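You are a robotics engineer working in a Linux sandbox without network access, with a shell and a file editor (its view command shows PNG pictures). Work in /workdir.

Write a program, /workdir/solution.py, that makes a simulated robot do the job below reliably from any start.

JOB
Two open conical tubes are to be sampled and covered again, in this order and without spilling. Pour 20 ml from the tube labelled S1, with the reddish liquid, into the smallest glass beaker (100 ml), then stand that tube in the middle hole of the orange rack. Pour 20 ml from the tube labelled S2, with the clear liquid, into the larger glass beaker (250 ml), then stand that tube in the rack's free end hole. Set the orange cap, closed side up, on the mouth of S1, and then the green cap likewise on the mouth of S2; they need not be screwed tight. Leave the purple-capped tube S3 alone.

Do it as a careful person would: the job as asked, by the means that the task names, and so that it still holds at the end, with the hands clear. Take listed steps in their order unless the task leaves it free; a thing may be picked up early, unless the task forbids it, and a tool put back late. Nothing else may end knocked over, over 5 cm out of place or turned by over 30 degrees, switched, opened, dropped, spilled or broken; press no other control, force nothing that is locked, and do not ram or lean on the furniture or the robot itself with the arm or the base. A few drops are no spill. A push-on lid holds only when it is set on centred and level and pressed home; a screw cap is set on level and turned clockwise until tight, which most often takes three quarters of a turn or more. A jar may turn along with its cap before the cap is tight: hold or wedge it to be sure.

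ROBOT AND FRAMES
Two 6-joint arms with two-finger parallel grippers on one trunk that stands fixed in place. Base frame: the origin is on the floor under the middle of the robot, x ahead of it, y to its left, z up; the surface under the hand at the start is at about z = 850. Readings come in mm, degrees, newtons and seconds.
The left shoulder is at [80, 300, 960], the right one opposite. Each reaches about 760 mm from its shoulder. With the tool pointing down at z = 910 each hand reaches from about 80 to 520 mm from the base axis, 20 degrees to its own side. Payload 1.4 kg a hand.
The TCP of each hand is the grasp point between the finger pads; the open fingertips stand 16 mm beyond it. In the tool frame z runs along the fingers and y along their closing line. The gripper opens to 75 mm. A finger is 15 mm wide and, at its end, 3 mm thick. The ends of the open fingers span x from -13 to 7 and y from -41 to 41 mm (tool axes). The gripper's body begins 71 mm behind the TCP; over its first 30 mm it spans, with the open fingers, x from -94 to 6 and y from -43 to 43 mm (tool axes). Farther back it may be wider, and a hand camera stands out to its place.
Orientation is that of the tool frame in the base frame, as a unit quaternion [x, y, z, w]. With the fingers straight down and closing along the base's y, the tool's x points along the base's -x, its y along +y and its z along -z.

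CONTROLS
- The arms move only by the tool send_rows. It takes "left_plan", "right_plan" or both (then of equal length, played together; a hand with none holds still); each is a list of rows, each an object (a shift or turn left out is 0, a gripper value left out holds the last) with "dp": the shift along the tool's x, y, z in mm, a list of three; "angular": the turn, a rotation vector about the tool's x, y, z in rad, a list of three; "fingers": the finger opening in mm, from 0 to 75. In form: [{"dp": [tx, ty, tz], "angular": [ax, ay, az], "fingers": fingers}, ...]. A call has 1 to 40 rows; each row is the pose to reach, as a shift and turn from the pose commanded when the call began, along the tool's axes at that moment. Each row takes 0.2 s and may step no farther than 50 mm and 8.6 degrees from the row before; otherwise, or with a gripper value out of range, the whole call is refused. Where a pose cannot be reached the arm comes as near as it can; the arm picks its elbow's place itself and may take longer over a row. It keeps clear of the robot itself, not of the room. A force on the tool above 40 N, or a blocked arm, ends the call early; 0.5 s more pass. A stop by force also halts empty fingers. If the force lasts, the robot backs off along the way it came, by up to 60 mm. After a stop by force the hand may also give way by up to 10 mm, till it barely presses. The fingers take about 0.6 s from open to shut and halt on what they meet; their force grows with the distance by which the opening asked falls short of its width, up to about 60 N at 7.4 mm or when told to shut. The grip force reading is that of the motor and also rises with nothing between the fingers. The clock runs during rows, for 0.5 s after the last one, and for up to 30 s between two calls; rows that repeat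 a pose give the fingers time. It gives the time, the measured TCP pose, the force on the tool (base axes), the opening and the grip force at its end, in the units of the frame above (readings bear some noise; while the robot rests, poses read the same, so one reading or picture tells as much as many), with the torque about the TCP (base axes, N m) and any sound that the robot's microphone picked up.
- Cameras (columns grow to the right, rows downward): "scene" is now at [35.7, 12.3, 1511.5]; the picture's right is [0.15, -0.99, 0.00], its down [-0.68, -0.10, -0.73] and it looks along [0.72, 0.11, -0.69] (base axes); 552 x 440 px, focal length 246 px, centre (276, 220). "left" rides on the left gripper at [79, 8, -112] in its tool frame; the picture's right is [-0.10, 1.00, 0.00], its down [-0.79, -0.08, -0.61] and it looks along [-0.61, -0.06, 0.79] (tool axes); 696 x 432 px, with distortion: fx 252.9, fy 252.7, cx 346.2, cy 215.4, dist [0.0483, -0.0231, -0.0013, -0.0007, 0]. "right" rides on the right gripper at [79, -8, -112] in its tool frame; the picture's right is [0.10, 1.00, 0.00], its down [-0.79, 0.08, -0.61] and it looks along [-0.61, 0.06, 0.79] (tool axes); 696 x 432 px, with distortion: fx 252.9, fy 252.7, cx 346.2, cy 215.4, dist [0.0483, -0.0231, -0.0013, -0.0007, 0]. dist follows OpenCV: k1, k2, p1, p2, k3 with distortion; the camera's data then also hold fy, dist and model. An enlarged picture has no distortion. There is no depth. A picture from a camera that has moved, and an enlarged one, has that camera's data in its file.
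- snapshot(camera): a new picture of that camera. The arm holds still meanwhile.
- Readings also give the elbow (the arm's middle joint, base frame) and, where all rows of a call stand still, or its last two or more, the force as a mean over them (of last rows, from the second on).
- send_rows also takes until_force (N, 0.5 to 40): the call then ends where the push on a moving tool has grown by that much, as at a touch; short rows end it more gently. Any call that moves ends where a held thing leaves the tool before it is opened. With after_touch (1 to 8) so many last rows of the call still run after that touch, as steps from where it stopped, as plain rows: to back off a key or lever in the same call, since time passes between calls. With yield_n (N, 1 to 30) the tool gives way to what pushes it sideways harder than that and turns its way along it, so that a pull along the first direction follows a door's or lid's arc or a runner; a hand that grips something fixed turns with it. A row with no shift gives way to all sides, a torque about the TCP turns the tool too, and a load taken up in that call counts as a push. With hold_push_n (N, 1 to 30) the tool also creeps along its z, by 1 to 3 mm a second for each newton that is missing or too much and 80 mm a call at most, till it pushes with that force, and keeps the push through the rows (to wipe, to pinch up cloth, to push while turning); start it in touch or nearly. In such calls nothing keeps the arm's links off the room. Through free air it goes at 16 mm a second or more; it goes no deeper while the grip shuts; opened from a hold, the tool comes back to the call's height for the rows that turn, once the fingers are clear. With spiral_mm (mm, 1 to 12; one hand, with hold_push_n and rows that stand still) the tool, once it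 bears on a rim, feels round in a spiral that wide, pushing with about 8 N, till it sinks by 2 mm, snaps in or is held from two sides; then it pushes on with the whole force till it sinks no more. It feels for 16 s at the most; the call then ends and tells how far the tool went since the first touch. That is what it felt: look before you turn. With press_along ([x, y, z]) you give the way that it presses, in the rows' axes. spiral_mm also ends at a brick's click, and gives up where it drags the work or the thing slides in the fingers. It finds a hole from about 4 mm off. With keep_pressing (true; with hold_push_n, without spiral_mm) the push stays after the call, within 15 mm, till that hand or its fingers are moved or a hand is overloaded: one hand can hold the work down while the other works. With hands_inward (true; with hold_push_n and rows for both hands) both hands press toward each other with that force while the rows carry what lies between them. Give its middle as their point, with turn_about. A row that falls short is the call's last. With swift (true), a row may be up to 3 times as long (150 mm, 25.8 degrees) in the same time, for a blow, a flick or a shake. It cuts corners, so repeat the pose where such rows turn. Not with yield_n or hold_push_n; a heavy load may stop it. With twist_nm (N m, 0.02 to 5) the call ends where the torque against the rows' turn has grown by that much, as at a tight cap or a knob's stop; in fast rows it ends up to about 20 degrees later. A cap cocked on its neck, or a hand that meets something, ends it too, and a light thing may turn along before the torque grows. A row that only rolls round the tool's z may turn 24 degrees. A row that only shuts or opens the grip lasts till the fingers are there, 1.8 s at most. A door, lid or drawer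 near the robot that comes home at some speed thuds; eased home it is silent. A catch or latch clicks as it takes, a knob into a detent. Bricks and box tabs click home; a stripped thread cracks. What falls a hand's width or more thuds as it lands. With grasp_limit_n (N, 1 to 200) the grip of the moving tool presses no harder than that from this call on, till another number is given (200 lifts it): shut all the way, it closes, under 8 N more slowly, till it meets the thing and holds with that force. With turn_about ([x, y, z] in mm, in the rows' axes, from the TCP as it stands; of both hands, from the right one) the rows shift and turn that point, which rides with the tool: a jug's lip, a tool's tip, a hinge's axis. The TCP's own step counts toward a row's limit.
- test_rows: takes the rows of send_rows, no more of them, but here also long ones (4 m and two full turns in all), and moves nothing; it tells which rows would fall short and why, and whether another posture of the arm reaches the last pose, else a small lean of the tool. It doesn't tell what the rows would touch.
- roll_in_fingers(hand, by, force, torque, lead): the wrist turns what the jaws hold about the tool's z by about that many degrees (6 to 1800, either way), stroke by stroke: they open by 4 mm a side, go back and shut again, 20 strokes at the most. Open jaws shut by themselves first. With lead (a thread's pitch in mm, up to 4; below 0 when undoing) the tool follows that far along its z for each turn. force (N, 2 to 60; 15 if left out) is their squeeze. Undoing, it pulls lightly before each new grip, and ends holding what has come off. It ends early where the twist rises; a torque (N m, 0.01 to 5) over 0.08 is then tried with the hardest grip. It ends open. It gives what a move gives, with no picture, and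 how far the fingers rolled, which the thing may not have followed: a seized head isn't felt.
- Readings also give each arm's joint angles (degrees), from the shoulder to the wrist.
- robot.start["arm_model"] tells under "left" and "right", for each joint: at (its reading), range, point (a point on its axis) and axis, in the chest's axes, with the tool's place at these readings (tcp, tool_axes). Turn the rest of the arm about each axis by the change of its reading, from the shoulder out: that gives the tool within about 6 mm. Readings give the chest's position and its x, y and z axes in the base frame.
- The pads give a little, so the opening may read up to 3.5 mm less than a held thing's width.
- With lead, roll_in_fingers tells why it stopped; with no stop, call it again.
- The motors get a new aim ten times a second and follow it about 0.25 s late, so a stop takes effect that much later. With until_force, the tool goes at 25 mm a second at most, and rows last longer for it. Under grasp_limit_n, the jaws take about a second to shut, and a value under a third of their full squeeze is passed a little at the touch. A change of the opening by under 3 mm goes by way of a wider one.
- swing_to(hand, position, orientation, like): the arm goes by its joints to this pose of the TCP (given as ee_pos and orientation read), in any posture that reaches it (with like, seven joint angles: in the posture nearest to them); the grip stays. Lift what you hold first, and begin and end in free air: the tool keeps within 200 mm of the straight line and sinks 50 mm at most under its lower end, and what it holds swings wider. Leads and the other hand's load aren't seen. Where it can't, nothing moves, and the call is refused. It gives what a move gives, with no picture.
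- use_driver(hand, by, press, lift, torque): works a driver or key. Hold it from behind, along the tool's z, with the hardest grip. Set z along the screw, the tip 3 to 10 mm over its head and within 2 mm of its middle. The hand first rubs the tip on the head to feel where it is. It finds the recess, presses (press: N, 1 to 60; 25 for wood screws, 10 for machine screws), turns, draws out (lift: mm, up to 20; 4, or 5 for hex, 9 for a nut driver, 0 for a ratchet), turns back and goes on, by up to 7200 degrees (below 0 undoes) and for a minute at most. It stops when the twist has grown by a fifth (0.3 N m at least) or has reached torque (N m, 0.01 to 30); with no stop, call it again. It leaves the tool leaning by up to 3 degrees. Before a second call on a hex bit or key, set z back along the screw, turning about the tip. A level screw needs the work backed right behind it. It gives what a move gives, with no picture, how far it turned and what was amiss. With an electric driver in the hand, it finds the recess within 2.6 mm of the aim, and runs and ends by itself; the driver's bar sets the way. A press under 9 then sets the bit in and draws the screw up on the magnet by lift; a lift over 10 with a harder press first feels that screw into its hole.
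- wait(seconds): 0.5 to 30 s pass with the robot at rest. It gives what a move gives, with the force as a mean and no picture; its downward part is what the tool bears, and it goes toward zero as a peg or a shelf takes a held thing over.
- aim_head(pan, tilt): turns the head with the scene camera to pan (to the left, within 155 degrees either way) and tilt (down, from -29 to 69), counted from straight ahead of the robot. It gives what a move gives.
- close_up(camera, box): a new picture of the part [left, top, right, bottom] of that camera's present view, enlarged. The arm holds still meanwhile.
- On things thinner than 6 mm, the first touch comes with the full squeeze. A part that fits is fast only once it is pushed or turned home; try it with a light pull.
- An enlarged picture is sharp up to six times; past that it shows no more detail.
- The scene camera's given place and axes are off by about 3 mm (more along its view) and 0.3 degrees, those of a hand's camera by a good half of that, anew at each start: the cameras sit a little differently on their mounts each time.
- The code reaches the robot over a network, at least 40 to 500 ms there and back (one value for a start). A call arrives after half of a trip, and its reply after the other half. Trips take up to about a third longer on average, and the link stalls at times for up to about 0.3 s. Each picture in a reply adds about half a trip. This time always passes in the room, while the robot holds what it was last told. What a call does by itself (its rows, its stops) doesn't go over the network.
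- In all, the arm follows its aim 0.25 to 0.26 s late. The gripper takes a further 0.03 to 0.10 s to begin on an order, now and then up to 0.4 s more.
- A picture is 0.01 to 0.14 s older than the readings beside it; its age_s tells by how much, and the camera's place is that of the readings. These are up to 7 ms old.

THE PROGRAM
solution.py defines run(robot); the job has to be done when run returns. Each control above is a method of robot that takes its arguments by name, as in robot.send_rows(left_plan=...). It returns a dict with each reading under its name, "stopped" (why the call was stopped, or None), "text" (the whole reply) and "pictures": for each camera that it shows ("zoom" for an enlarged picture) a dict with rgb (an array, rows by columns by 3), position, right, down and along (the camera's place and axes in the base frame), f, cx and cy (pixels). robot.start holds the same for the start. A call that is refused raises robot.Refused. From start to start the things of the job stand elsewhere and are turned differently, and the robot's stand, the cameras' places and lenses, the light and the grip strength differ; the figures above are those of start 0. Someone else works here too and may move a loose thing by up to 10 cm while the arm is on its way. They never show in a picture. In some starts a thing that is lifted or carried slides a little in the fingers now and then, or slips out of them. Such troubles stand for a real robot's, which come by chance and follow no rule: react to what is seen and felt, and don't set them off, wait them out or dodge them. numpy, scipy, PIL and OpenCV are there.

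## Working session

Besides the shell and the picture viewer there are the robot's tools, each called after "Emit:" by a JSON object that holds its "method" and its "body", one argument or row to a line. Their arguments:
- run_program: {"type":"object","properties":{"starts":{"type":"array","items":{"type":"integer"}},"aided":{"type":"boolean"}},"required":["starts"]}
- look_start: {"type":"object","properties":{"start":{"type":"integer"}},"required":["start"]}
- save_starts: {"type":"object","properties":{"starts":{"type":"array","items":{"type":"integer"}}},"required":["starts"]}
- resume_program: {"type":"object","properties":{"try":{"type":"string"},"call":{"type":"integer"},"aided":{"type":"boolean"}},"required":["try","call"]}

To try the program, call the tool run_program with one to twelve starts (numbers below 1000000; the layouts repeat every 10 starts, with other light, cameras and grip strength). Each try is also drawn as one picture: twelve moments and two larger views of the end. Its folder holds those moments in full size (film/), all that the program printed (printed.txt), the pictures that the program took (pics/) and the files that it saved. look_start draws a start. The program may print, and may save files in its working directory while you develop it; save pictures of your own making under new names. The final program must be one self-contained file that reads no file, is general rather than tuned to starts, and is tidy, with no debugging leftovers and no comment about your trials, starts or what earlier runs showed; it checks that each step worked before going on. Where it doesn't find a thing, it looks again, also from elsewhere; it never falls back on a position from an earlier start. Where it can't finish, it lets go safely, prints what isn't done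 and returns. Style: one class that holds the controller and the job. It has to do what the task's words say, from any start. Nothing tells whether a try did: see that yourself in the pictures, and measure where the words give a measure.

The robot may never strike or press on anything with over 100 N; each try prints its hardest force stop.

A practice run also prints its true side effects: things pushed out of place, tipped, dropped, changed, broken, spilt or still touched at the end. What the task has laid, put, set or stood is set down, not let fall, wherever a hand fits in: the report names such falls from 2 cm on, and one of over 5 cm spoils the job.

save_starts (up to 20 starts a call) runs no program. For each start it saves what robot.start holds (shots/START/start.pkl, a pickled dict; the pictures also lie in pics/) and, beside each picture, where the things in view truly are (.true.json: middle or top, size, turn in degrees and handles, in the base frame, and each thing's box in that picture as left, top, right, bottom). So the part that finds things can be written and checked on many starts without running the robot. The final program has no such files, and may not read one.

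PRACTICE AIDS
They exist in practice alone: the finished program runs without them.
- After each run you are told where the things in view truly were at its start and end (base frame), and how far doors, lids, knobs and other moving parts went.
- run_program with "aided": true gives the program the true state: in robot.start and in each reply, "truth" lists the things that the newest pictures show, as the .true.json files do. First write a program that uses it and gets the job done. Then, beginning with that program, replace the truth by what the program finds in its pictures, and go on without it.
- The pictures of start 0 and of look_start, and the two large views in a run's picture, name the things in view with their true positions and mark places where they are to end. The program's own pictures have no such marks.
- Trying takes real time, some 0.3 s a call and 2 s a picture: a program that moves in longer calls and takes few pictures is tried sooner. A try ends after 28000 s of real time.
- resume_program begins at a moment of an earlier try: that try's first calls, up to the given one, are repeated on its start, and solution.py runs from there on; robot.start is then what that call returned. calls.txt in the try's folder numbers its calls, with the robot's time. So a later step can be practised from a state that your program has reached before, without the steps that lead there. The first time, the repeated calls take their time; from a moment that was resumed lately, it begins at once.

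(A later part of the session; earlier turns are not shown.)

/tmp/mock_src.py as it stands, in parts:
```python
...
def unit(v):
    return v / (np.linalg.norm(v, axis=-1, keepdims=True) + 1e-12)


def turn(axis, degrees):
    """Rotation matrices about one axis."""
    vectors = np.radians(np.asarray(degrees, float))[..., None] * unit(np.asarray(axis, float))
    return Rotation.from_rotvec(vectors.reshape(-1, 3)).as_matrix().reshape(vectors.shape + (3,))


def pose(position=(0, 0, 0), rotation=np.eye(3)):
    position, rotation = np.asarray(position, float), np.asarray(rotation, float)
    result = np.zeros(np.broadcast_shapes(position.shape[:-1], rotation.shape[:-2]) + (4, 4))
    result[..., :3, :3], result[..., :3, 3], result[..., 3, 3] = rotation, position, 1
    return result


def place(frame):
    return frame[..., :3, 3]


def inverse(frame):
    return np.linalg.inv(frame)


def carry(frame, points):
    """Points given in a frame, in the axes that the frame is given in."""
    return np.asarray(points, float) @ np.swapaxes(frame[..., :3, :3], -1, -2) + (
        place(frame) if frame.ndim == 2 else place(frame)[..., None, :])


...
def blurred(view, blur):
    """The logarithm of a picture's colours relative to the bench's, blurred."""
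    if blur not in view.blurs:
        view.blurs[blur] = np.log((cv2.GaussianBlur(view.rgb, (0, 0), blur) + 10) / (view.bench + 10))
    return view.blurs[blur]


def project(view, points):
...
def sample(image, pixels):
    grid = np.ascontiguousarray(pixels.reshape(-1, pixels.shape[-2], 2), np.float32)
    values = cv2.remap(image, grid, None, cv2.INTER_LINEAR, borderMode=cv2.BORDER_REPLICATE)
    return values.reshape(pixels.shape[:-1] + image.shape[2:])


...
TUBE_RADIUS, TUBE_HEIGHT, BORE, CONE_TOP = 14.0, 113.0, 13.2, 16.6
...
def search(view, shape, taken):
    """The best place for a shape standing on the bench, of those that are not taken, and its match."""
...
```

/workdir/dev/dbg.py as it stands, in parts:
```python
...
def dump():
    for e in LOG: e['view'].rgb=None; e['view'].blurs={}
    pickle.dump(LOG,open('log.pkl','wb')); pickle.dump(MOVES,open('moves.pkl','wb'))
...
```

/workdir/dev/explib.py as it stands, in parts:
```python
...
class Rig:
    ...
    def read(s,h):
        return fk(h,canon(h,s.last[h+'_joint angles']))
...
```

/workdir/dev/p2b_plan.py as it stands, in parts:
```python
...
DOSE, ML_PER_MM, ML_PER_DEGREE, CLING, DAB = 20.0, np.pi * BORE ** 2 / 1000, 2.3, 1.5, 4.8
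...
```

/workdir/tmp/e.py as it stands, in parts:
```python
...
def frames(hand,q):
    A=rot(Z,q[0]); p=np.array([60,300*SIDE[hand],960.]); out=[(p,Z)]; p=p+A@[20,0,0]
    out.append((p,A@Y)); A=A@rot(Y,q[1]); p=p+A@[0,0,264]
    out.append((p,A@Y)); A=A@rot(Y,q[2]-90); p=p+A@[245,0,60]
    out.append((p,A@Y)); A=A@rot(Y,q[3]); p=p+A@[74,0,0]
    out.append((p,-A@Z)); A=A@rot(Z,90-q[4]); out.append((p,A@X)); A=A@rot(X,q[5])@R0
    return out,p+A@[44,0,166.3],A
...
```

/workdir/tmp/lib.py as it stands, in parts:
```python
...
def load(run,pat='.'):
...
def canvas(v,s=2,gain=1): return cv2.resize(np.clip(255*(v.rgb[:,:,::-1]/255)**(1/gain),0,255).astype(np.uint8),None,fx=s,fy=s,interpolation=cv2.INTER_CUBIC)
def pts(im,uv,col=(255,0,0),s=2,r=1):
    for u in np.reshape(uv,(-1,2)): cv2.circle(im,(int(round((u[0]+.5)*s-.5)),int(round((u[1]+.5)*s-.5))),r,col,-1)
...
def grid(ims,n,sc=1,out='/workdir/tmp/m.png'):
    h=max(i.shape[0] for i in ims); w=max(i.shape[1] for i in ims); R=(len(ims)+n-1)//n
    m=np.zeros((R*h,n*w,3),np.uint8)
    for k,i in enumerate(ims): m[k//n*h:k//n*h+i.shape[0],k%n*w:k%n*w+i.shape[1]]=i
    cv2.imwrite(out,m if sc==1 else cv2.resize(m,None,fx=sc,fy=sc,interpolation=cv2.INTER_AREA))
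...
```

View /workdir/tmp/m.png

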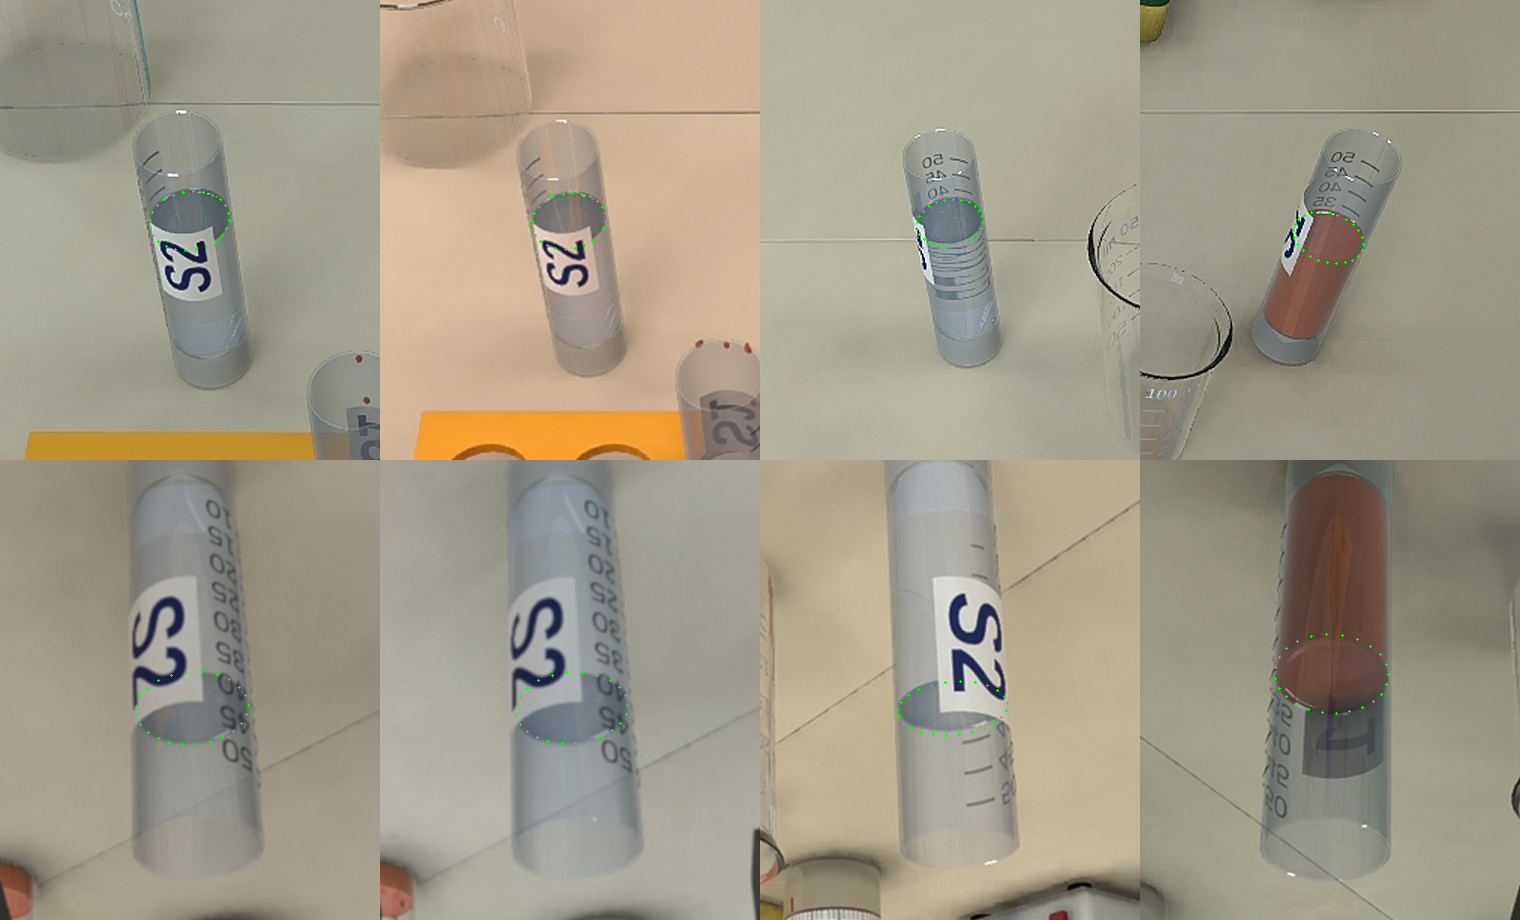

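```bash
cd /workdir && cat > tmp/lev2.py <<'EOF'
exec(open('/workdir/tmp/lib.py').read())
D=pickle.load(open('/tmp/levdata.pkl','rb'))
A=np.arange(0,360,5.)
def profiles(view,levels,mm=.5):
    """colours at (inside far, inside, outside, outside far), oval normals outward; angle 0 = toward the eye"""
    view.rgb=view.rgb.astype(np.float32)
    eye=carry(inverse(view.found),place(view.frame)); out=turn(Z,A+np.degrees(np.arctan2(eye[1],eye[0])))@X
    out-=np.outer(out@view.found[2,:3]/view.found[2,2],Z); frames=view.found@pose(levels[:,None]*Z)
    eye=carry(inverse(frames[len(frames)//2]),place(view.frame)); blur=round(float(np.clip(mm*view.focal[0]/np.linalg.norm(eye),.9,8)),1)
    P=BORE*out; T=np.roll(out,1,0)-np.roll(out,-1,0)
    px,ah,be=(project(view,carry(frames,P+.1*w)) for w in (0,T,out)); n=unit(ah-px)[...,::-1]*[1,-1]; n*=np.sign((n*(be-px)).sum(-1,keepdims=True))*1.5*blur
    r=np.array([sample(blurred(view,blur),px+k*n) for k in (-4,-1,1,4)]).astype(np.float16); view.blurs={}; view.rgb=None; return r
for d in D:
    d.levels=np.arange(20 if not d.first else d.lo,80 if not d.first else d.hi,.25); d.P=[profiles(v,d.levels) for v in d.views]; d.views=None
pickle.dump(D,open('/tmp/levprof.pkl','wb'))
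EOF
python3 tmp/lev2.py; cat > tmp/lev3.py <<'EOF'
exec(open('/workdir/tmp/lib.py').read())
D=pickle.load(open('/tmp/levprof.pkl','rb')); A=np.arange(0,360,5.); C=np.cos(np.radians(A))
for d in D: d.P=[p.astype(np.float32) for p in d.P]
def test(name,f,red):
  s=f'{name:34s}'
  for first in (1,0):
    R=[]
    for d in D:
        if d.red!=red or d.first!=first: continue
        c=np.mean([f(p) for p in d.P],0); ok=d.levels<d.hi; c=np.where(ok,c,-1); near=abs(d.levels-d.level)<1.5; far=abs(d.levels-d.level)>3.5
        R.append((c[near].max()-c[far].max(),c[near].max(),d.levels[near][c[near].argmax()]-d.level,d.tag))
    R.sort(); m=np.array([r[:3] for r in R]); s+=f' | margin {m[0,0]:.2f} {m[2,0]:.2f} {np.median(m[:,0]):.2f} peak {m[:,1].min():.2f} {np.median(m[:,1]):.2f} d {m[:,2].mean():.2f}±{m[:,2].std():.2f} {R[0][3]}'
  print(s)
ev=lambda x:np.maximum(np.tanh(x),-.3)
red=lambda c,f=.05:np.maximum(c[...,0]-c[...,1],f)
W=lambda e,w:(e*w).sum(-1)/np.sum(w)
if __name__=='__main__':
  for lim in (0,.35,.5,.7):
    for k in (.12,.06):
      test(f'red lim {lim} k {k}',lambda p:W(ev((red(p[1])-red(p[2]))*-np.sign(C)/k),abs(C)>lim),True)
  for lim in (0,.35,.5,.7):
    for far in (1,2):
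      test(f'clear lim {lim} far {far}',lambda p:W(ev((p[2]-p[1])[...,1]/.12),(abs(C)>=lim)*np.where(C<0,far,1)),False)
EOF
python3 tmp/lev3.py
```

```text
red lim 0 k 0.12                   | margin 0.11 0.20 0.22 peak 0.22 0.31 d 0.03±0.07 28/49:40 | margin 0.01 0.07 0.28 peak 0.14 0.36 d 0.01±0.08 27/43:80
red lim 0 k 0.06                   | margin 0.14 0.19 0.26 peak 0.31 0.41 d 0.17±0.18 28/49:40 | margin 0.01 0.07 0.37 peak 0.20 0.50 d 0.02±0.12 27/43:80
red lim 0.35 k 0.12                | margin 0.15 0.23 0.28 peak 0.24 0.36 d 0.07±0.10 28/49:40 | margin -0.09 0.19 0.39 peak 0.10 0.44 d 0.07±0.09 27/43:80
red lim 0.35 k 0.06                | margin 0.19 0.26 0.33 peak 0.35 0.46 d 0.20±0.18 28/49:40 | margin -0.08 0.20 0.50 peak 0.16 0.59 d 0.07±0.13 27/43:80
red lim 0.5 k 0.12                 | margin 0.15 0.24 0.29 peak 0.23 0.37 d 0.09±0.11 28/49:40 | margin -0.10 0.22 0.40 peak 0.10 0.44 d 0.08±0.09 27/43:80
red lim 0.5 k 0.06                 | margin 0.20 0.28 0.35 peak 0.35 0.48 d 0.21±0.18 28/49:40 | margin -0.10 0.24 0.51 peak 0.15 0.60 d 0.08±0.13 27/43:80
red lim 0.7 k 0.12                 | margin 0.16 0.24 0.30 peak 0.27 0.42 d 0.08±0.19 28/49:40 | margin -0.10 0.19 0.41 peak 0.14 0.49 d 0.09±0.10 27/43:80
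red lim 0.7 k 0.06                 | margin 0.23 0.29 0.38 peak 0.39 0.54 d 0.19±0.25 28/49:40 | margin -0.10 0.21 0.52 peak 0.20 0.66 d 0.11±0.15 27/43:80
clear lim 0 far 1                  | margin 0.08 0.11 0.33 peak 0.47 0.68 d 0.02±0.13 33/76:150 | margin 0.12 0.18 0.54 peak 0.22 0.71 d 0.00±0.09 29/46:200
clear lim 0 far 2                  | margin 0.16 0.25 0.36 peak 0.47 0.69 d -0.04±0.19 29/63:148 | margin 0.07 0.13 0.51 peak 0.19 0.67 d -0.02±0.11 29/65:169
clear lim 0.35 far 1               | margin 0.17 0.18 0.43 peak 0.45 0.66 d -0.02±0.21 33/76:150 | margin 0.15 0.22 0.60 peak 0.33 0.66 d 0.02±0.10 31/70:184
clear lim 0.35 far 2               | margin 0.29 0.33 0.44 peak 0.46 0.68 d -0.04±0.20 29/63:148 | margin 0.06 0.07 0.54 peak 0.26 0.61 d -0.01±0.10 29/65:169
clear lim 0.5 far 1                | margin 0.15 0.16 0.44 peak 0.44 0.65 d -0.05±0.21 33/76:150 | margin 0.21 0.24 0.58 peak 0.33 0.66 d 0.02±0.10 31/70:184
clear lim 0.5 far 2                | margin 0.27 0.31 0.44 peak 0.45 0.67 d -0.06±0.19 29/63:148 | margin 0.10 0.13 0.53 peak 0.27 0.61 d 0.04±0.12 28/50:184
clear lim 0.7 far 1                | margin 0.13 0.14 0.42 peak 0.41 0.64 d -0.08±0.24 33/76:150 | margin 0.20 0.23 0.53 peak 0.36 0.66 d 0.03±0.11 31/70:184
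clear lim 0.7 far 2                | margin 0.24 0.28 0.43 peak 0.44 0.68 d -0.04±0.23 29/63:148 | margin 0.09 0.14 0.47 peak 0.27 0.62 d 0.04±0.14 28/50:184
```

```bash
cd /workdir && cat > tmp/w.py <<'EOF'
exec(open('/workdir/tmp/lib.py').read())
D={d.tag:d for d in pickle.load(open('/tmp/levdata.pkl','rb'))}; ims=[]
for t in ('27/43:80','28/49:40','31/70:184'):
  print(D[t].level)
  for v in D[t].views:
    F=v.found; im=canvas(v,1.5)
    out=turn(Z,np.arange(0,360,15))@X; out-=np.outer(out@F[2,:3]/F[2,2],Z)
    pts(im,project(v,carry(F,BORE*out+v.level*Z)),(0,255,0),1.5,1)
    u=project(v,carry(F,50*Z))*1.5; a,b=u.astype(int); im=im[max(0,b-260):b+260,max(0,a-130):a+130][::-1,::-1].copy(); ims.append(im)
grid(ims,6)
EOF
python3 tmp/w.py
```

```text
41.5
65.3
56.5
```

View /workdir/tmp/m.png

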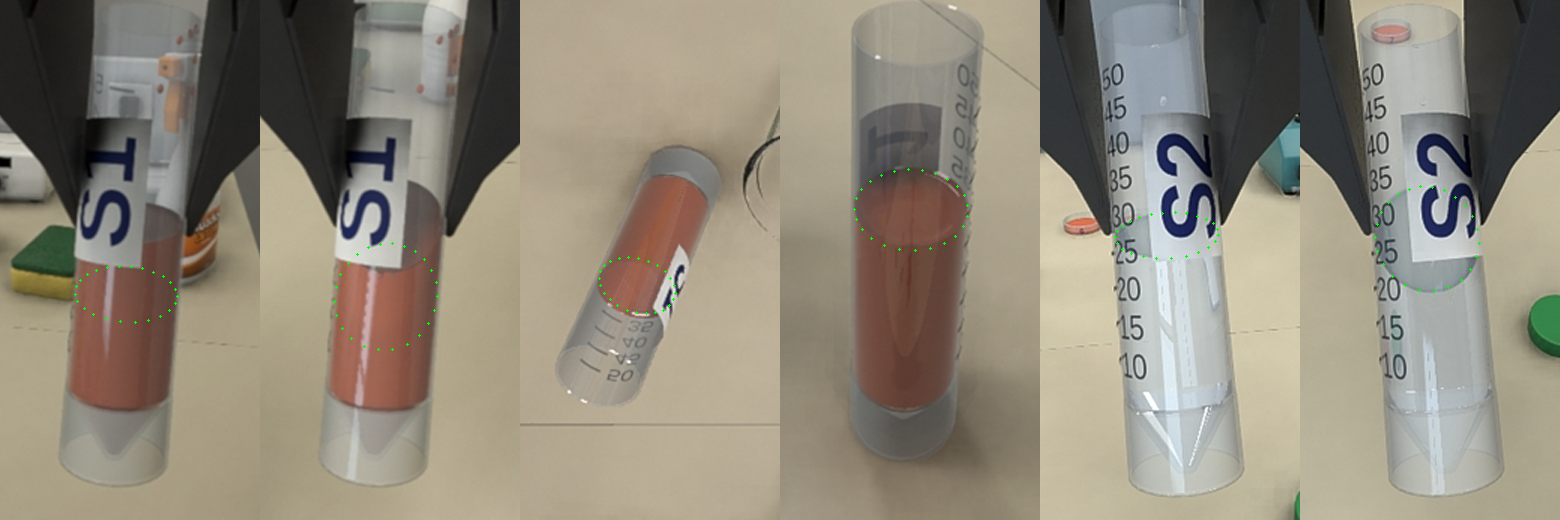

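```bash
cd /workdir && cat > tmp/levdata.py <<'EOF'
exec(open('/workdir/tmp/lib.py').read())
D=[]
for d in sorted(glob.glob('/workdir/runs/0*')):
    n=d.split('/')[-1]
    if n[:3]<'027' or n[:3] in('030','032'): continue
    L=[]; new=False
    for l in open((glob.glob(d+'/log.txt')+[d+'/printed.txt'])[0]):
        if m:=re.search(r'LEVEL (\[.*?\]) ([\d.]+)',l): cs=eval(m[1]); L.append((cs,float(m[2]),False)); new=cs[1]-cs[0]>2
        elif new and (m:=re.search(r'(\d+) HOLD',l)): c=int(m[1]); L.append(([c,c+2],L[-1][1],True)); new=False
    E={e['call']:e for e in load(n,'^('+'|'.join(str(c) for cs,*_ in L for c in cs)+') ')}
    for cs,lv,fulltube in L:
        vs=[E[c]['view'] for c in cs]; first=E[cs[0]]['cam']=='scene'
        red=('S1' in E[cs[0]]['load'].values()) if not first else lv<71
        if first: top=lv*ML_PER_MM
        lo,hi=(30,55) if first else (11,top+1)
        for v in vs: v.rgb=v.rgb.astype(np.uint8)
        tag=f'{n[1:3]}/{n[-2:]}:{cs[0]}'
        D.append(SimpleNamespace(tag=tag,views=vs,red=red,first=first,full=fulltube,lo=lo/ML_PER_MM,hi=hi/ML_PER_MM,level={'27/43:80':56}.get(tag,lv)))
pickle.dump(D,open('/tmp/levdata.pkl','wb')); print(len(D))
EOF
python3 tmp/levdata.py; python3 tmp/lev2.py; cat > tmp/lev3.py <<'EOF'
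exec(open('/workdir/tmp/lib.py').read())
D=pickle.load(open('/tmp/levprof.pkl','rb')); A=np.arange(0,360,5.); C=np.cos(np.radians(A))
for d in D: d.P=[p.astype(np.float32) for p in d.P]
def test(name,f,red,kinds=('first','held','full')):
  s=f'{name:26s}'
  for kind in kinds:
    R=[]
    for d in D:
        if d.red!=red or ('first' if d.first else 'full' if d.full else 'held')!=kind: continue
        c=np.mean([f(p) for p in d.P],0); ok=d.levels<d.hi; c=np.where(ok,c,-1); near=abs(d.levels-d.level)<2; far=abs(d.levels-d.level)>3.5
        if kind=='full': far&=d.levels<55
        R.append((c[near].max()-c[far].max(),c[near].max(),d.levels[near][c[near].argmax()]-d.level,c[far].max(),d.tag))
    R.sort(); m=np.array([r[:4] for r in R]); s+=f' | {kind[:2]} m {m[0,0]:.2f} {m[2,0]:.2f} {np.median(m[:,0]):.2f} pk {m[:,1].min():.2f} F {m[:,3].max():.2f} {m[:,2].mean():.1f}±{m[:,2].std():.1f} {R[0][4]}'
  print(s)
ev=lambda x:np.maximum(np.tanh(x),-.3)
red=lambda c,f=.05:np.maximum(c[...,0]-c[...,1],f)
W=lambda e,w:(e*w).sum(-1)/np.sum(w)
if __name__=='__main__':
  for lim in (.35,.5):
    for near,far in ((1,1),(1,.3),(1,0),(0,1)):
      w=(abs(C)>lim)*np.where(C<0,far,near)
      test(f'red {lim} {near} {far}',lambda p:W(ev((red(p[1])-red(p[2]))*-np.sign(C)/.08),w),True)
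  for lim in (.35,.5):
    for near,far in ((1,1),(1,.3),(1,0),(0,1)):
      w=(abs(C)>lim)*np.where(C<0,far,near)
      test(f'clear {lim} {near} {far}',lambda p:W(ev((p[2]-p[1])[...,1]/.12),w),False)
EOF
python3 tmp/lev3.py
```

```text
Traceback (most recent call last):
  File "/workdir/tmp/levdata.py", line 8, in <module>
    if m:=re.search(r'LEVEL (\[.*?\]) ([\d.]+)',l): cs=eval(m[1]); L.append((cs,float(m[2]),False)); new=cs[1]-cs[0]>2
                                                                                                         ~~^^^
IndexError: list index out of range
Traceback (most recent call last):
  File "/workdir/tmp/lev3.py", line 22, in <module>
    test(f'red {lim} {near} {far}',lambda p:W(ev((red(p[1])-red(p[2]))*-np.sign(C)/.08),w),True)
    ~~~~^^^^^^^^^^^^^^^^^^^^^^^^^^^^^^^^^^^^^^^^^^^^^^^^^^^^^^^^^^^^^^^^^^^^^^^^^^^^^^^^^^^^^^^^
  File "/workdir/tmp/lev3.py", line 9, in test
    if d.red!=red or ('first' if d.first else 'full' if d.full else 'held')!=kind: continue
                                                        ^^^^^^
AttributeError: 'types.SimpleNamespace' object has no attribute 'full'
```

```bash
cd /workdir && grep -E "LEVEL \[[0-9]+\]" runs/02[789]*/*.txt runs/03*/log.txt; sed -i 's/new=cs\[1\]-cs\[0\]>2/new=cs[-1]-cs[0]!=2/' tmp/levdata.py; python3 tmp/levdata.py; python3 tmp/lev2.py;  python3 tmp/lev3.py
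```

```text
runs/027_start43/printed.txt:313 LEVEL [155] 76.0 0.82 76.0
runs/031_start73/log.txt:287 LEVEL [165] 75.5 0.81 75.5
220
red 0.35 1 1               | fi m 0.17 0.26 0.32 pk 0.31 F 0.18 0.1±0.2 28/49:40 | he m -0.16 0.21 0.45 pk 0.06 F 0.22 0.1±0.2 27/43:80 | fu m -0.10 -0.05 0.21 pk 0.04 F 0.17 0.5±0.4 27/47:58
red 0.35 1 0.3             | fi m -0.02 0.01 0.12 pk 0.12 F 0.27 0.4±0.3 28/49:40 | he m -0.25 0.19 0.38 pk 0.08 F 0.33 0.3±0.3 27/43:80 | fu m -0.09 0.09 0.46 pk 0.06 F 0.16 0.6±0.4 27/47:58
red 0.35 1 0               | fi m -0.24 -0.18 -0.06 pk -0.00 F 0.35 0.8±0.4 27/47:40 | he m -0.33 0.01 0.35 pk 0.10 F 0.43 0.5±0.3 27/43:80 | fu m -0.11 0.13 0.65 pk 0.08 F 0.19 0.6±0.4 27/47:58
red 0.35 0 1               | fi m 0.30 0.39 0.48 pk 0.52 F 0.53 -0.3±0.3 28/49:40 | he m -0.35 -0.26 0.60 pk 0.02 F 0.45 -0.5±0.4 29/62:79 | fu m -0.37 -0.35 -0.23 pk 0.00 F 0.37 -0.5±1.0 29/62:60
red 0.5 1 1                | fi m 0.18 0.27 0.33 pk 0.30 F 0.19 0.1±0.2 28/49:40 | he m -0.17 0.24 0.46 pk 0.06 F 0.24 0.1±0.2 27/43:80 | fu m -0.09 -0.03 0.23 pk 0.05 F 0.17 0.4±0.6 27/47:58
red 0.5 1 0.3              | fi m -0.02 0.01 0.13 pk 0.12 F 0.29 0.4±0.3 28/49:40 | he m -0.26 0.21 0.41 pk 0.10 F 0.36 0.3±0.3 27/43:80 | fu m -0.11 0.09 0.47 pk 0.07 F 0.18 0.5±0.6 27/47:58
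red 0.5 1 0                | fi m -0.25 -0.17 -0.04 pk 0.02 F 0.37 0.8±0.4 27/47:40 | he m -0.34 0.04 0.41 pk 0.12 F 0.46 0.5±0.3 27/43:80 | fu m -0.13 0.13 0.66 pk 0.09 F 0.22 0.5±0.6 27/47:58
red 0.5 0 1                | fi m 0.32 0.43 0.54 pk 0.55 F 0.49 -0.3±0.3 28/49:40 | he m -0.38 -0.28 0.62 pk 0.00 F 0.47 -0.5±0.4 29/62:79 | fu m -0.36 -0.33 -0.23 pk 0.00 F 0.36 -0.3±1.0 29/62:60
clear 0.35 1 1             | fi m 0.17 0.18 0.43 pk 0.45 F 0.45 -0.0±0.2 33/76:150 | he m 0.15 0.22 0.53 pk 0.33 F 0.23 0.0±0.1 31/70:184 | fu m 0.13 0.14 0.26 pk 0.16 F 0.14 0.4±0.5 33/76:164
clear 0.35 1 0.3           | fi m -0.16 -0.13 0.36 pk 0.45 F 0.62 0.0±0.2 28/50:151 | he m 0.25 0.30 0.57 pk 0.41 F 0.26 0.0±0.1 31/70:184 | fu m 0.16 0.21 0.33 pk 0.23 F 0.16 0.2±0.4 33/74:164
clear 0.35 1 0             | fi m -0.45 -0.42 0.25 pk 0.36 F 0.81 -0.0±0.4 31/70:152 | he m 0.26 0.31 0.59 pk 0.47 F 0.36 0.0±0.2 29/46:200 | fu m 0.09 0.23 0.36 pk 0.19 F 0.18 0.2±0.4 29/61:159
clear 0.35 0 1             | fi m 0.24 0.36 0.52 pk 0.50 F 0.36 -0.0±0.3 29/62:138 | he m -0.25 -0.08 0.34 pk 0.02 F 0.34 -0.1±0.3 28/50:184 | fu m -0.02 0.02 0.09 pk 0.13 F 0.29 0.5±1.0 33/76:164
clear 0.5 1 1              | fi m 0.15 0.16 0.44 pk 0.44 F 0.45 -0.1±0.2 33/76:150 | he m 0.21 0.24 0.52 pk 0.33 F 0.23 0.0±0.1 31/70:184 | fu m 0.10 0.13 0.25 pk 0.17 F 0.17 0.5±0.5 33/76:164
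clear 0.5 1 0.3            | fi m -0.17 -0.15 0.37 pk 0.43 F 0.63 -0.0±0.2 28/50:151 | he m 0.28 0.33 0.56 pk 0.42 F 0.26 0.0±0.1 31/70:184 | fu m 0.17 0.22 0.34 pk 0.23 F 0.19 0.3±0.4 29/61:159
clear 0.5 1 0              | fi m -0.44 -0.41 0.28 pk 0.36 F 0.81 -0.1±0.4 31/70:152 | he m 0.28 0.34 0.58 pk 0.49 F 0.32 0.0±0.2 29/46:200 | fu m 0.09 0.25 0.36 pk 0.22 F 0.21 0.2±0.4 29/61:159
clear 0.5 0 1              | fi m 0.21 0.31 0.51 pk 0.49 F 0.37 -0.1±0.3 29/62:138 | he m -0.23 -0.05 0.33 pk 0.02 F 0.33 0.0±0.4 28/50:184 | fu m -0.07 -0.01 0.09 pk 0.12 F 0.36 0.7±0.8 33/76:164
```

```bash
cd /workdir && cat > tmp/w.py <<'EOF'
__name__='x'; exec(open('/workdir/tmp/lev3.py').read())
V={d.tag:d for d in pickle.load(open('/tmp/levdata.pkl','rb'))}; ims=[]
w=(C>.4)*1.
R=[]
for d in D:
  if d.red and not d.first:
    c=np.mean([W(ev((red(p[1])-red(p[2]))*-np.sign(C)/.08),w) for p in d.P],0); c[d.levels>d.hi]=-1; k=c.argmax(); far=abs(d.levels-d.levels[k])>3.5
    R.append((c[k]-c[far].max(),d.tag,d.level,d.levels[k],c[k],d.levels[far][c[far].argmax()]))
R.sort()
for r in R[:8]: print(r[1],np.array([r[0],*r[2:]]))
for r in [('', '27/43:80',60)]+R[:3]:
  t=r[1]
  for v in V[t].views:
    F=v.found; im=canvas(v,1.5)
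    out=turn(Z,np.arange(0,360,15))@X; out-=np.outer(out@F[2,:3]/F[2,2],Z)
    pts(im,project(v,carry(F,BORE*out+r[2]*Z)),(0,255,0),1.5,1)
    u=project(v,carry(F,50*Z))*1.5; a,b=u.astype(int); im=im[max(0,b-200):b+230,max(0,a-100):a+100][::-1,::-1].copy(); ims.append(im)
grid(ims,8)
EOF
python3 tmp/w.py
```

```text
29/62:92 [ 0.   29.5  45.    0.13 57.5 ]
33/77:59 [ 0.01 66.1  63.    0.2  55.25]
33/74:104 [ 0.01 29.1  29.75  0.14 56.75]
27/47:58 [ 0.02 66.1  61.5   0.21 54.75]
29/65:91 [ 0.04 29.3  29.75  0.16 58.  ]
33/78:104 [ 0.04 29.9  30.75  0.19 44.25]
33/79:92 [ 0.04 30.7  33.5   0.15 59.  ]
27/45:96 [ 0.04 25.2  25.75  0.17 40.25]
```

View /workdir/tmp/m.png

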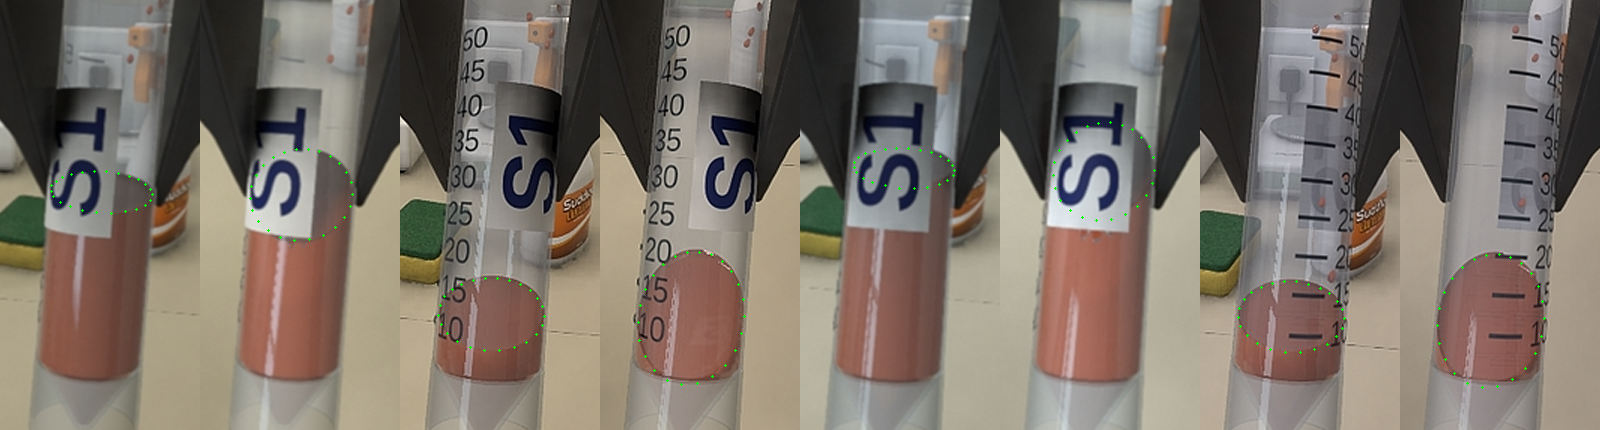

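```bash
cd /workdir && sed -i "s/'27\/43:80':56/'27\/43:80':60/" tmp/levdata.py && cat > tmp/w.py <<'EOF'
__name__='x'; exec(open('/workdir/tmp/lev3.py').read().replace("c=np.mean([f(p) for p in d.P],0)","c=COMB([f(p) for p in d.P])"))
from scipy.ndimage import maximum_filter1d
for d in D:
    if d.tag=='27/43:80': d.level=60
for nm,COMB in (('mean',lambda c:np.mean(c,0)),('min',lambda c:np.min(c,0)),('half',lambda c:(np.mean(c,0)+np.min(c,0))/2),('halfwide',lambda c:(np.mean(c,0)+np.min(maximum_filter1d(np.array(c),7,axis=1),0))/2)):
    w=abs(C)>.4
    test(f'red {nm}',lambda p:W(ev((red(p[1])-red(p[2]))*-np.sign(C)/.08),w),True)
    test(f'clear {nm}',lambda p:W(ev((p[2]-p[1])[...,1]/.12),w),False)
EOF
python3 tmp/w.py
```

```text
red mean                   | fi m 0.17 0.26 0.32 pk 0.31 F 0.18 0.1±0.2 28/49:40 | he m 0.08 0.21 0.45 pk 0.22 F 0.21 0.1±0.1 27/43:80 | fu m -0.10 -0.05 0.21 pk 0.04 F 0.17 0.5±0.4 27/47:58
clear mean                 | fi m 0.17 0.18 0.43 pk 0.45 F 0.45 -0.0±0.2 33/76:150 | he m 0.15 0.22 0.53 pk 0.33 F 0.23 0.0±0.1 31/70:184 | fu m 0.13 0.14 0.26 pk 0.16 F 0.14 0.4±0.5 33/76:164
red min                    | fi m 0.23 0.24 0.30 pk 0.27 F 0.16 0.0±0.4 28/49:40 | he m 0.10 0.19 0.40 pk 0.18 F 0.18 -0.0±0.3 29/62:79 | fu m -0.01 0.01 0.20 pk 0.02 F 0.15 0.5±0.4 27/47:58
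clear min                  | fi m 0.18 0.19 0.40 pk 0.39 F 0.42 -0.2±0.3 28/46:147 | he m 0.08 0.21 0.51 pk 0.20 F 0.19 -0.0±0.2 29/65:169 | fu m -0.07 0.02 0.19 pk 0.06 F 0.13 0.3±0.8 33/74:164
red half                   | fi m 0.23 0.26 0.31 pk 0.30 F 0.17 0.0±0.2 33/79:40 | he m 0.11 0.21 0.43 pk 0.20 F 0.19 0.0±0.2 27/43:80 | fu m -0.05 -0.03 0.21 pk 0.03 F 0.15 0.5±0.4 27/47:58
clear half                 | fi m 0.17 0.20 0.41 pk 0.42 F 0.43 -0.1±0.2 28/46:147 | he m 0.12 0.23 0.54 pk 0.27 F 0.19 -0.0±0.1 29/65:169 | fu m 0.03 0.10 0.21 pk 0.16 F 0.13 0.4±0.5 33/74:164
red halfwide               | fi m 0.22 0.25 0.29 pk 0.30 F 0.18 0.1±0.2 29/61:40 | he m 0.10 0.21 0.43 pk 0.20 F 0.19 0.1±0.2 27/43:80 | fu m -0.06 -0.03 0.20 pk 0.03 F 0.17 0.5±0.4 27/47:58
clear halfwide             | fi m 0.18 0.20 0.42 pk 0.52 F 0.43 -0.1±0.2 28/46:147 | he m 0.12 0.23 0.52 pk 0.28 F 0.19 0.0±0.1 29/65:169 | fu m 0.02 0.10 0.21 pk 0.16 F 0.14 0.4±0.5 33/74:164
```

```bash
cd /workdir && cat > tmp/w.py <<'EOF'
__name__='x'; exec(open('/workdir/tmp/lev3.py').read())
for d in D:
    if d.tag=='27/43:80': d.level=60
w=abs(C)>.4; far=C<-.4
for k in (2,3):
  for thr in (.1,.2,.3):
    for g in (.4,.8):
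      test(f'red {k} {thr} {g}',lambda p:W(ev((red(p[1])-red(p[2]))*-np.sign(C)/.08),w)-g*W(np.tanh((red(p[k],thr)-thr)/.1),far),True)
for near in (1,1.5,2): test(f'clear {near}',lambda p:W(ev((p[2]-p[1])[...,1]/.12),w*np.where(C>0,near,1)),False)
# label pixels (bright) give no evidence
for d in D:
    if not d.red and d.first and d.tag in('33/76:150','29/46:168','29/63:148','31/70:152'):
        for p in d.P: 
            k=abs(d.levels-83.5).argmin(); j=abs(d.levels-d.level).argmin(); print(d.tag,np.percentile(p[2][k][C>.4][:,1],[20,50,80]),np.percentile(p[2][j][far][:,1],[20,50,80]))
EOF
python3 tmp/w.py
```

```text
red 2 0.1 0.4              | fi m 0.14 0.24 0.32 pk 0.23 F 0.17 0.4±0.3 28/49:40 | he m 0.13 0.24 0.48 pk 0.22 F 0.11 0.1±0.1 27/43:80 | fu m -0.07 0.10 0.42 pk 0.04 F 0.11 0.5±0.4 27/47:58
red 2 0.1 0.8              | fi m 0.13 0.24 0.32 pk 0.22 F 0.17 0.5±0.4 28/49:40 | he m 0.14 0.24 0.48 pk 0.22 F 0.11 0.1±0.3 33/79:92 | fu m -0.07 0.16 0.58 pk 0.04 F 0.11 0.5±0.4 27/47:58
red 2 0.2 0.4              | fi m 0.20 0.26 0.33 pk 0.29 F 0.17 0.2±0.2 28/49:40 | he m 0.12 0.24 0.47 pk 0.22 F 0.13 0.1±0.1 27/43:80 | fu m -0.08 0.01 0.32 pk 0.04 F 0.13 0.5±0.4 27/47:58
red 2 0.2 0.8              | fi m 0.20 0.26 0.33 pk 0.28 F 0.17 0.2±0.2 28/49:40 | he m 0.12 0.24 0.47 pk 0.22 F 0.11 0.1±0.1 27/43:80 | fu m -0.07 0.06 0.36 pk 0.04 F 0.11 0.5±0.4 27/47:58
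red 2 0.3 0.4              | fi m 0.22 0.26 0.32 pk 0.31 F 0.17 0.1±0.2 28/49:40 | he m 0.09 0.21 0.45 pk 0.22 F 0.20 0.1±0.1 27/43:80 | fu m -0.10 -0.05 0.25 pk 0.04 F 0.17 0.5±0.4 27/47:58
red 2 0.3 0.8              | fi m 0.22 0.26 0.33 pk 0.31 F 0.17 0.1±0.2 28/49:40 | he m 0.09 0.21 0.45 pk 0.22 F 0.20 0.1±0.1 27/43:80 | fu m -0.10 -0.05 0.26 pk 0.04 F 0.17 0.5±0.4 27/47:58
red 3 0.1 0.4              | fi m 0.22 0.26 0.32 pk 0.31 F 0.17 0.1±0.2 28/49:40 | he m 0.12 0.25 0.47 pk 0.22 F 0.11 0.1±0.1 27/43:80 | fu m -0.07 0.04 0.30 pk 0.04 F 0.12 0.5±0.4 27/47:58
red 3 0.1 0.8              | fi m 0.22 0.26 0.33 pk 0.31 F 0.17 0.1±0.2 28/49:40 | he m 0.12 0.27 0.48 pk 0.22 F 0.11 0.1±0.1 27/43:80 | fu m -0.07 0.06 0.36 pk 0.04 F 0.11 0.5±0.4 27/47:58
red 3 0.2 0.4              | fi m 0.20 0.26 0.32 pk 0.31 F 0.18 0.1±0.2 33/79:40 | he m 0.12 0.22 0.46 pk 0.22 F 0.18 0.1±0.1 27/43:80 | fu m -0.10 -0.03 0.27 pk 0.04 F 0.16 0.5±0.4 27/47:58
red 3 0.2 0.8              | fi m 0.20 0.26 0.32 pk 0.31 F 0.18 0.1±0.2 33/79:40 | he m 0.12 0.23 0.46 pk 0.22 F 0.16 0.1±0.1 27/43:80 | fu m -0.10 -0.00 0.28 pk 0.04 F 0.15 0.5±0.4 27/47:58
red 3 0.3 0.4              | fi m 0.18 0.26 0.32 pk 0.31 F 0.18 0.1±0.2 28/49:40 | he m 0.08 0.21 0.45 pk 0.22 F 0.21 0.1±0.1 27/43:80 | fu m -0.10 -0.05 0.23 pk 0.04 F 0.17 0.5±0.4 27/47:58
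red 3 0.3 0.8              | fi m 0.19 0.26 0.32 pk 0.31 F 0.18 0.1±0.2 28/49:40 | he m 0.09 0.21 0.45 pk 0.22 F 0.21 0.1±0.1 27/43:80 | fu m -0.10 -0.05 0.25 pk 0.04 F 0.17 0.5±0.4 27/47:58
clear 1                    | fi m 0.17 0.18 0.43 pk 0.45 F 0.45 -0.0±0.2 33/76:150 | he m 0.15 0.22 0.53 pk 0.33 F 0.23 0.0±0.1 31/70:184 | fu m 0.13 0.14 0.26 pk 0.16 F 0.14 0.4±0.5 33/76:164
clear 1.5                  | fi m 0.05 0.07 0.41 pk 0.45 F 0.51 -0.0±0.2 28/50:151 | he m 0.19 0.28 0.56 pk 0.36 F 0.24 0.0±0.1 31/70:184 | fu m 0.15 0.17 0.29 pk 0.20 F 0.14 0.4±0.4 33/74:164
clear 2                    | fi m -0.03 0.00 0.39 pk 0.45 F 0.55 -0.0±0.2 28/50:151 | he m 0.22 0.30 0.57 pk 0.39 F 0.24 0.0±0.1 31/70:184 | fu m 0.15 0.20 0.31 pk 0.22 F 0.15 0.3±0.4 33/74:164
29/46:168 [-0.34  0.14  0.23] [-0.22 -0.15 -0.05]
29/46:168 [-0.62 -0.48 -0.27] [-0.57 -0.43 -0.36]
29/63:148 [-0.59 -0.47 -0.45] [-0.53 -0.46 -0.4 ]
29/63:148 [-0.29 -0.22 -0.16] [-0.21 -0.09 -0.07]
31/70:152 [-0.56 -0.14 -0.06] [-0.45 -0.41 -0.32]
31/70:152 [-0.61 -0.47 -0.25] [-0.59 -0.4  -0.38]
33/76:150 [-0.63 -0.1  -0.02] [-0.54 -0.46 -0.38]
33/76:150 [-0.56 -0.35 -0.14] [-0.47 -0.33 -0.25]
```

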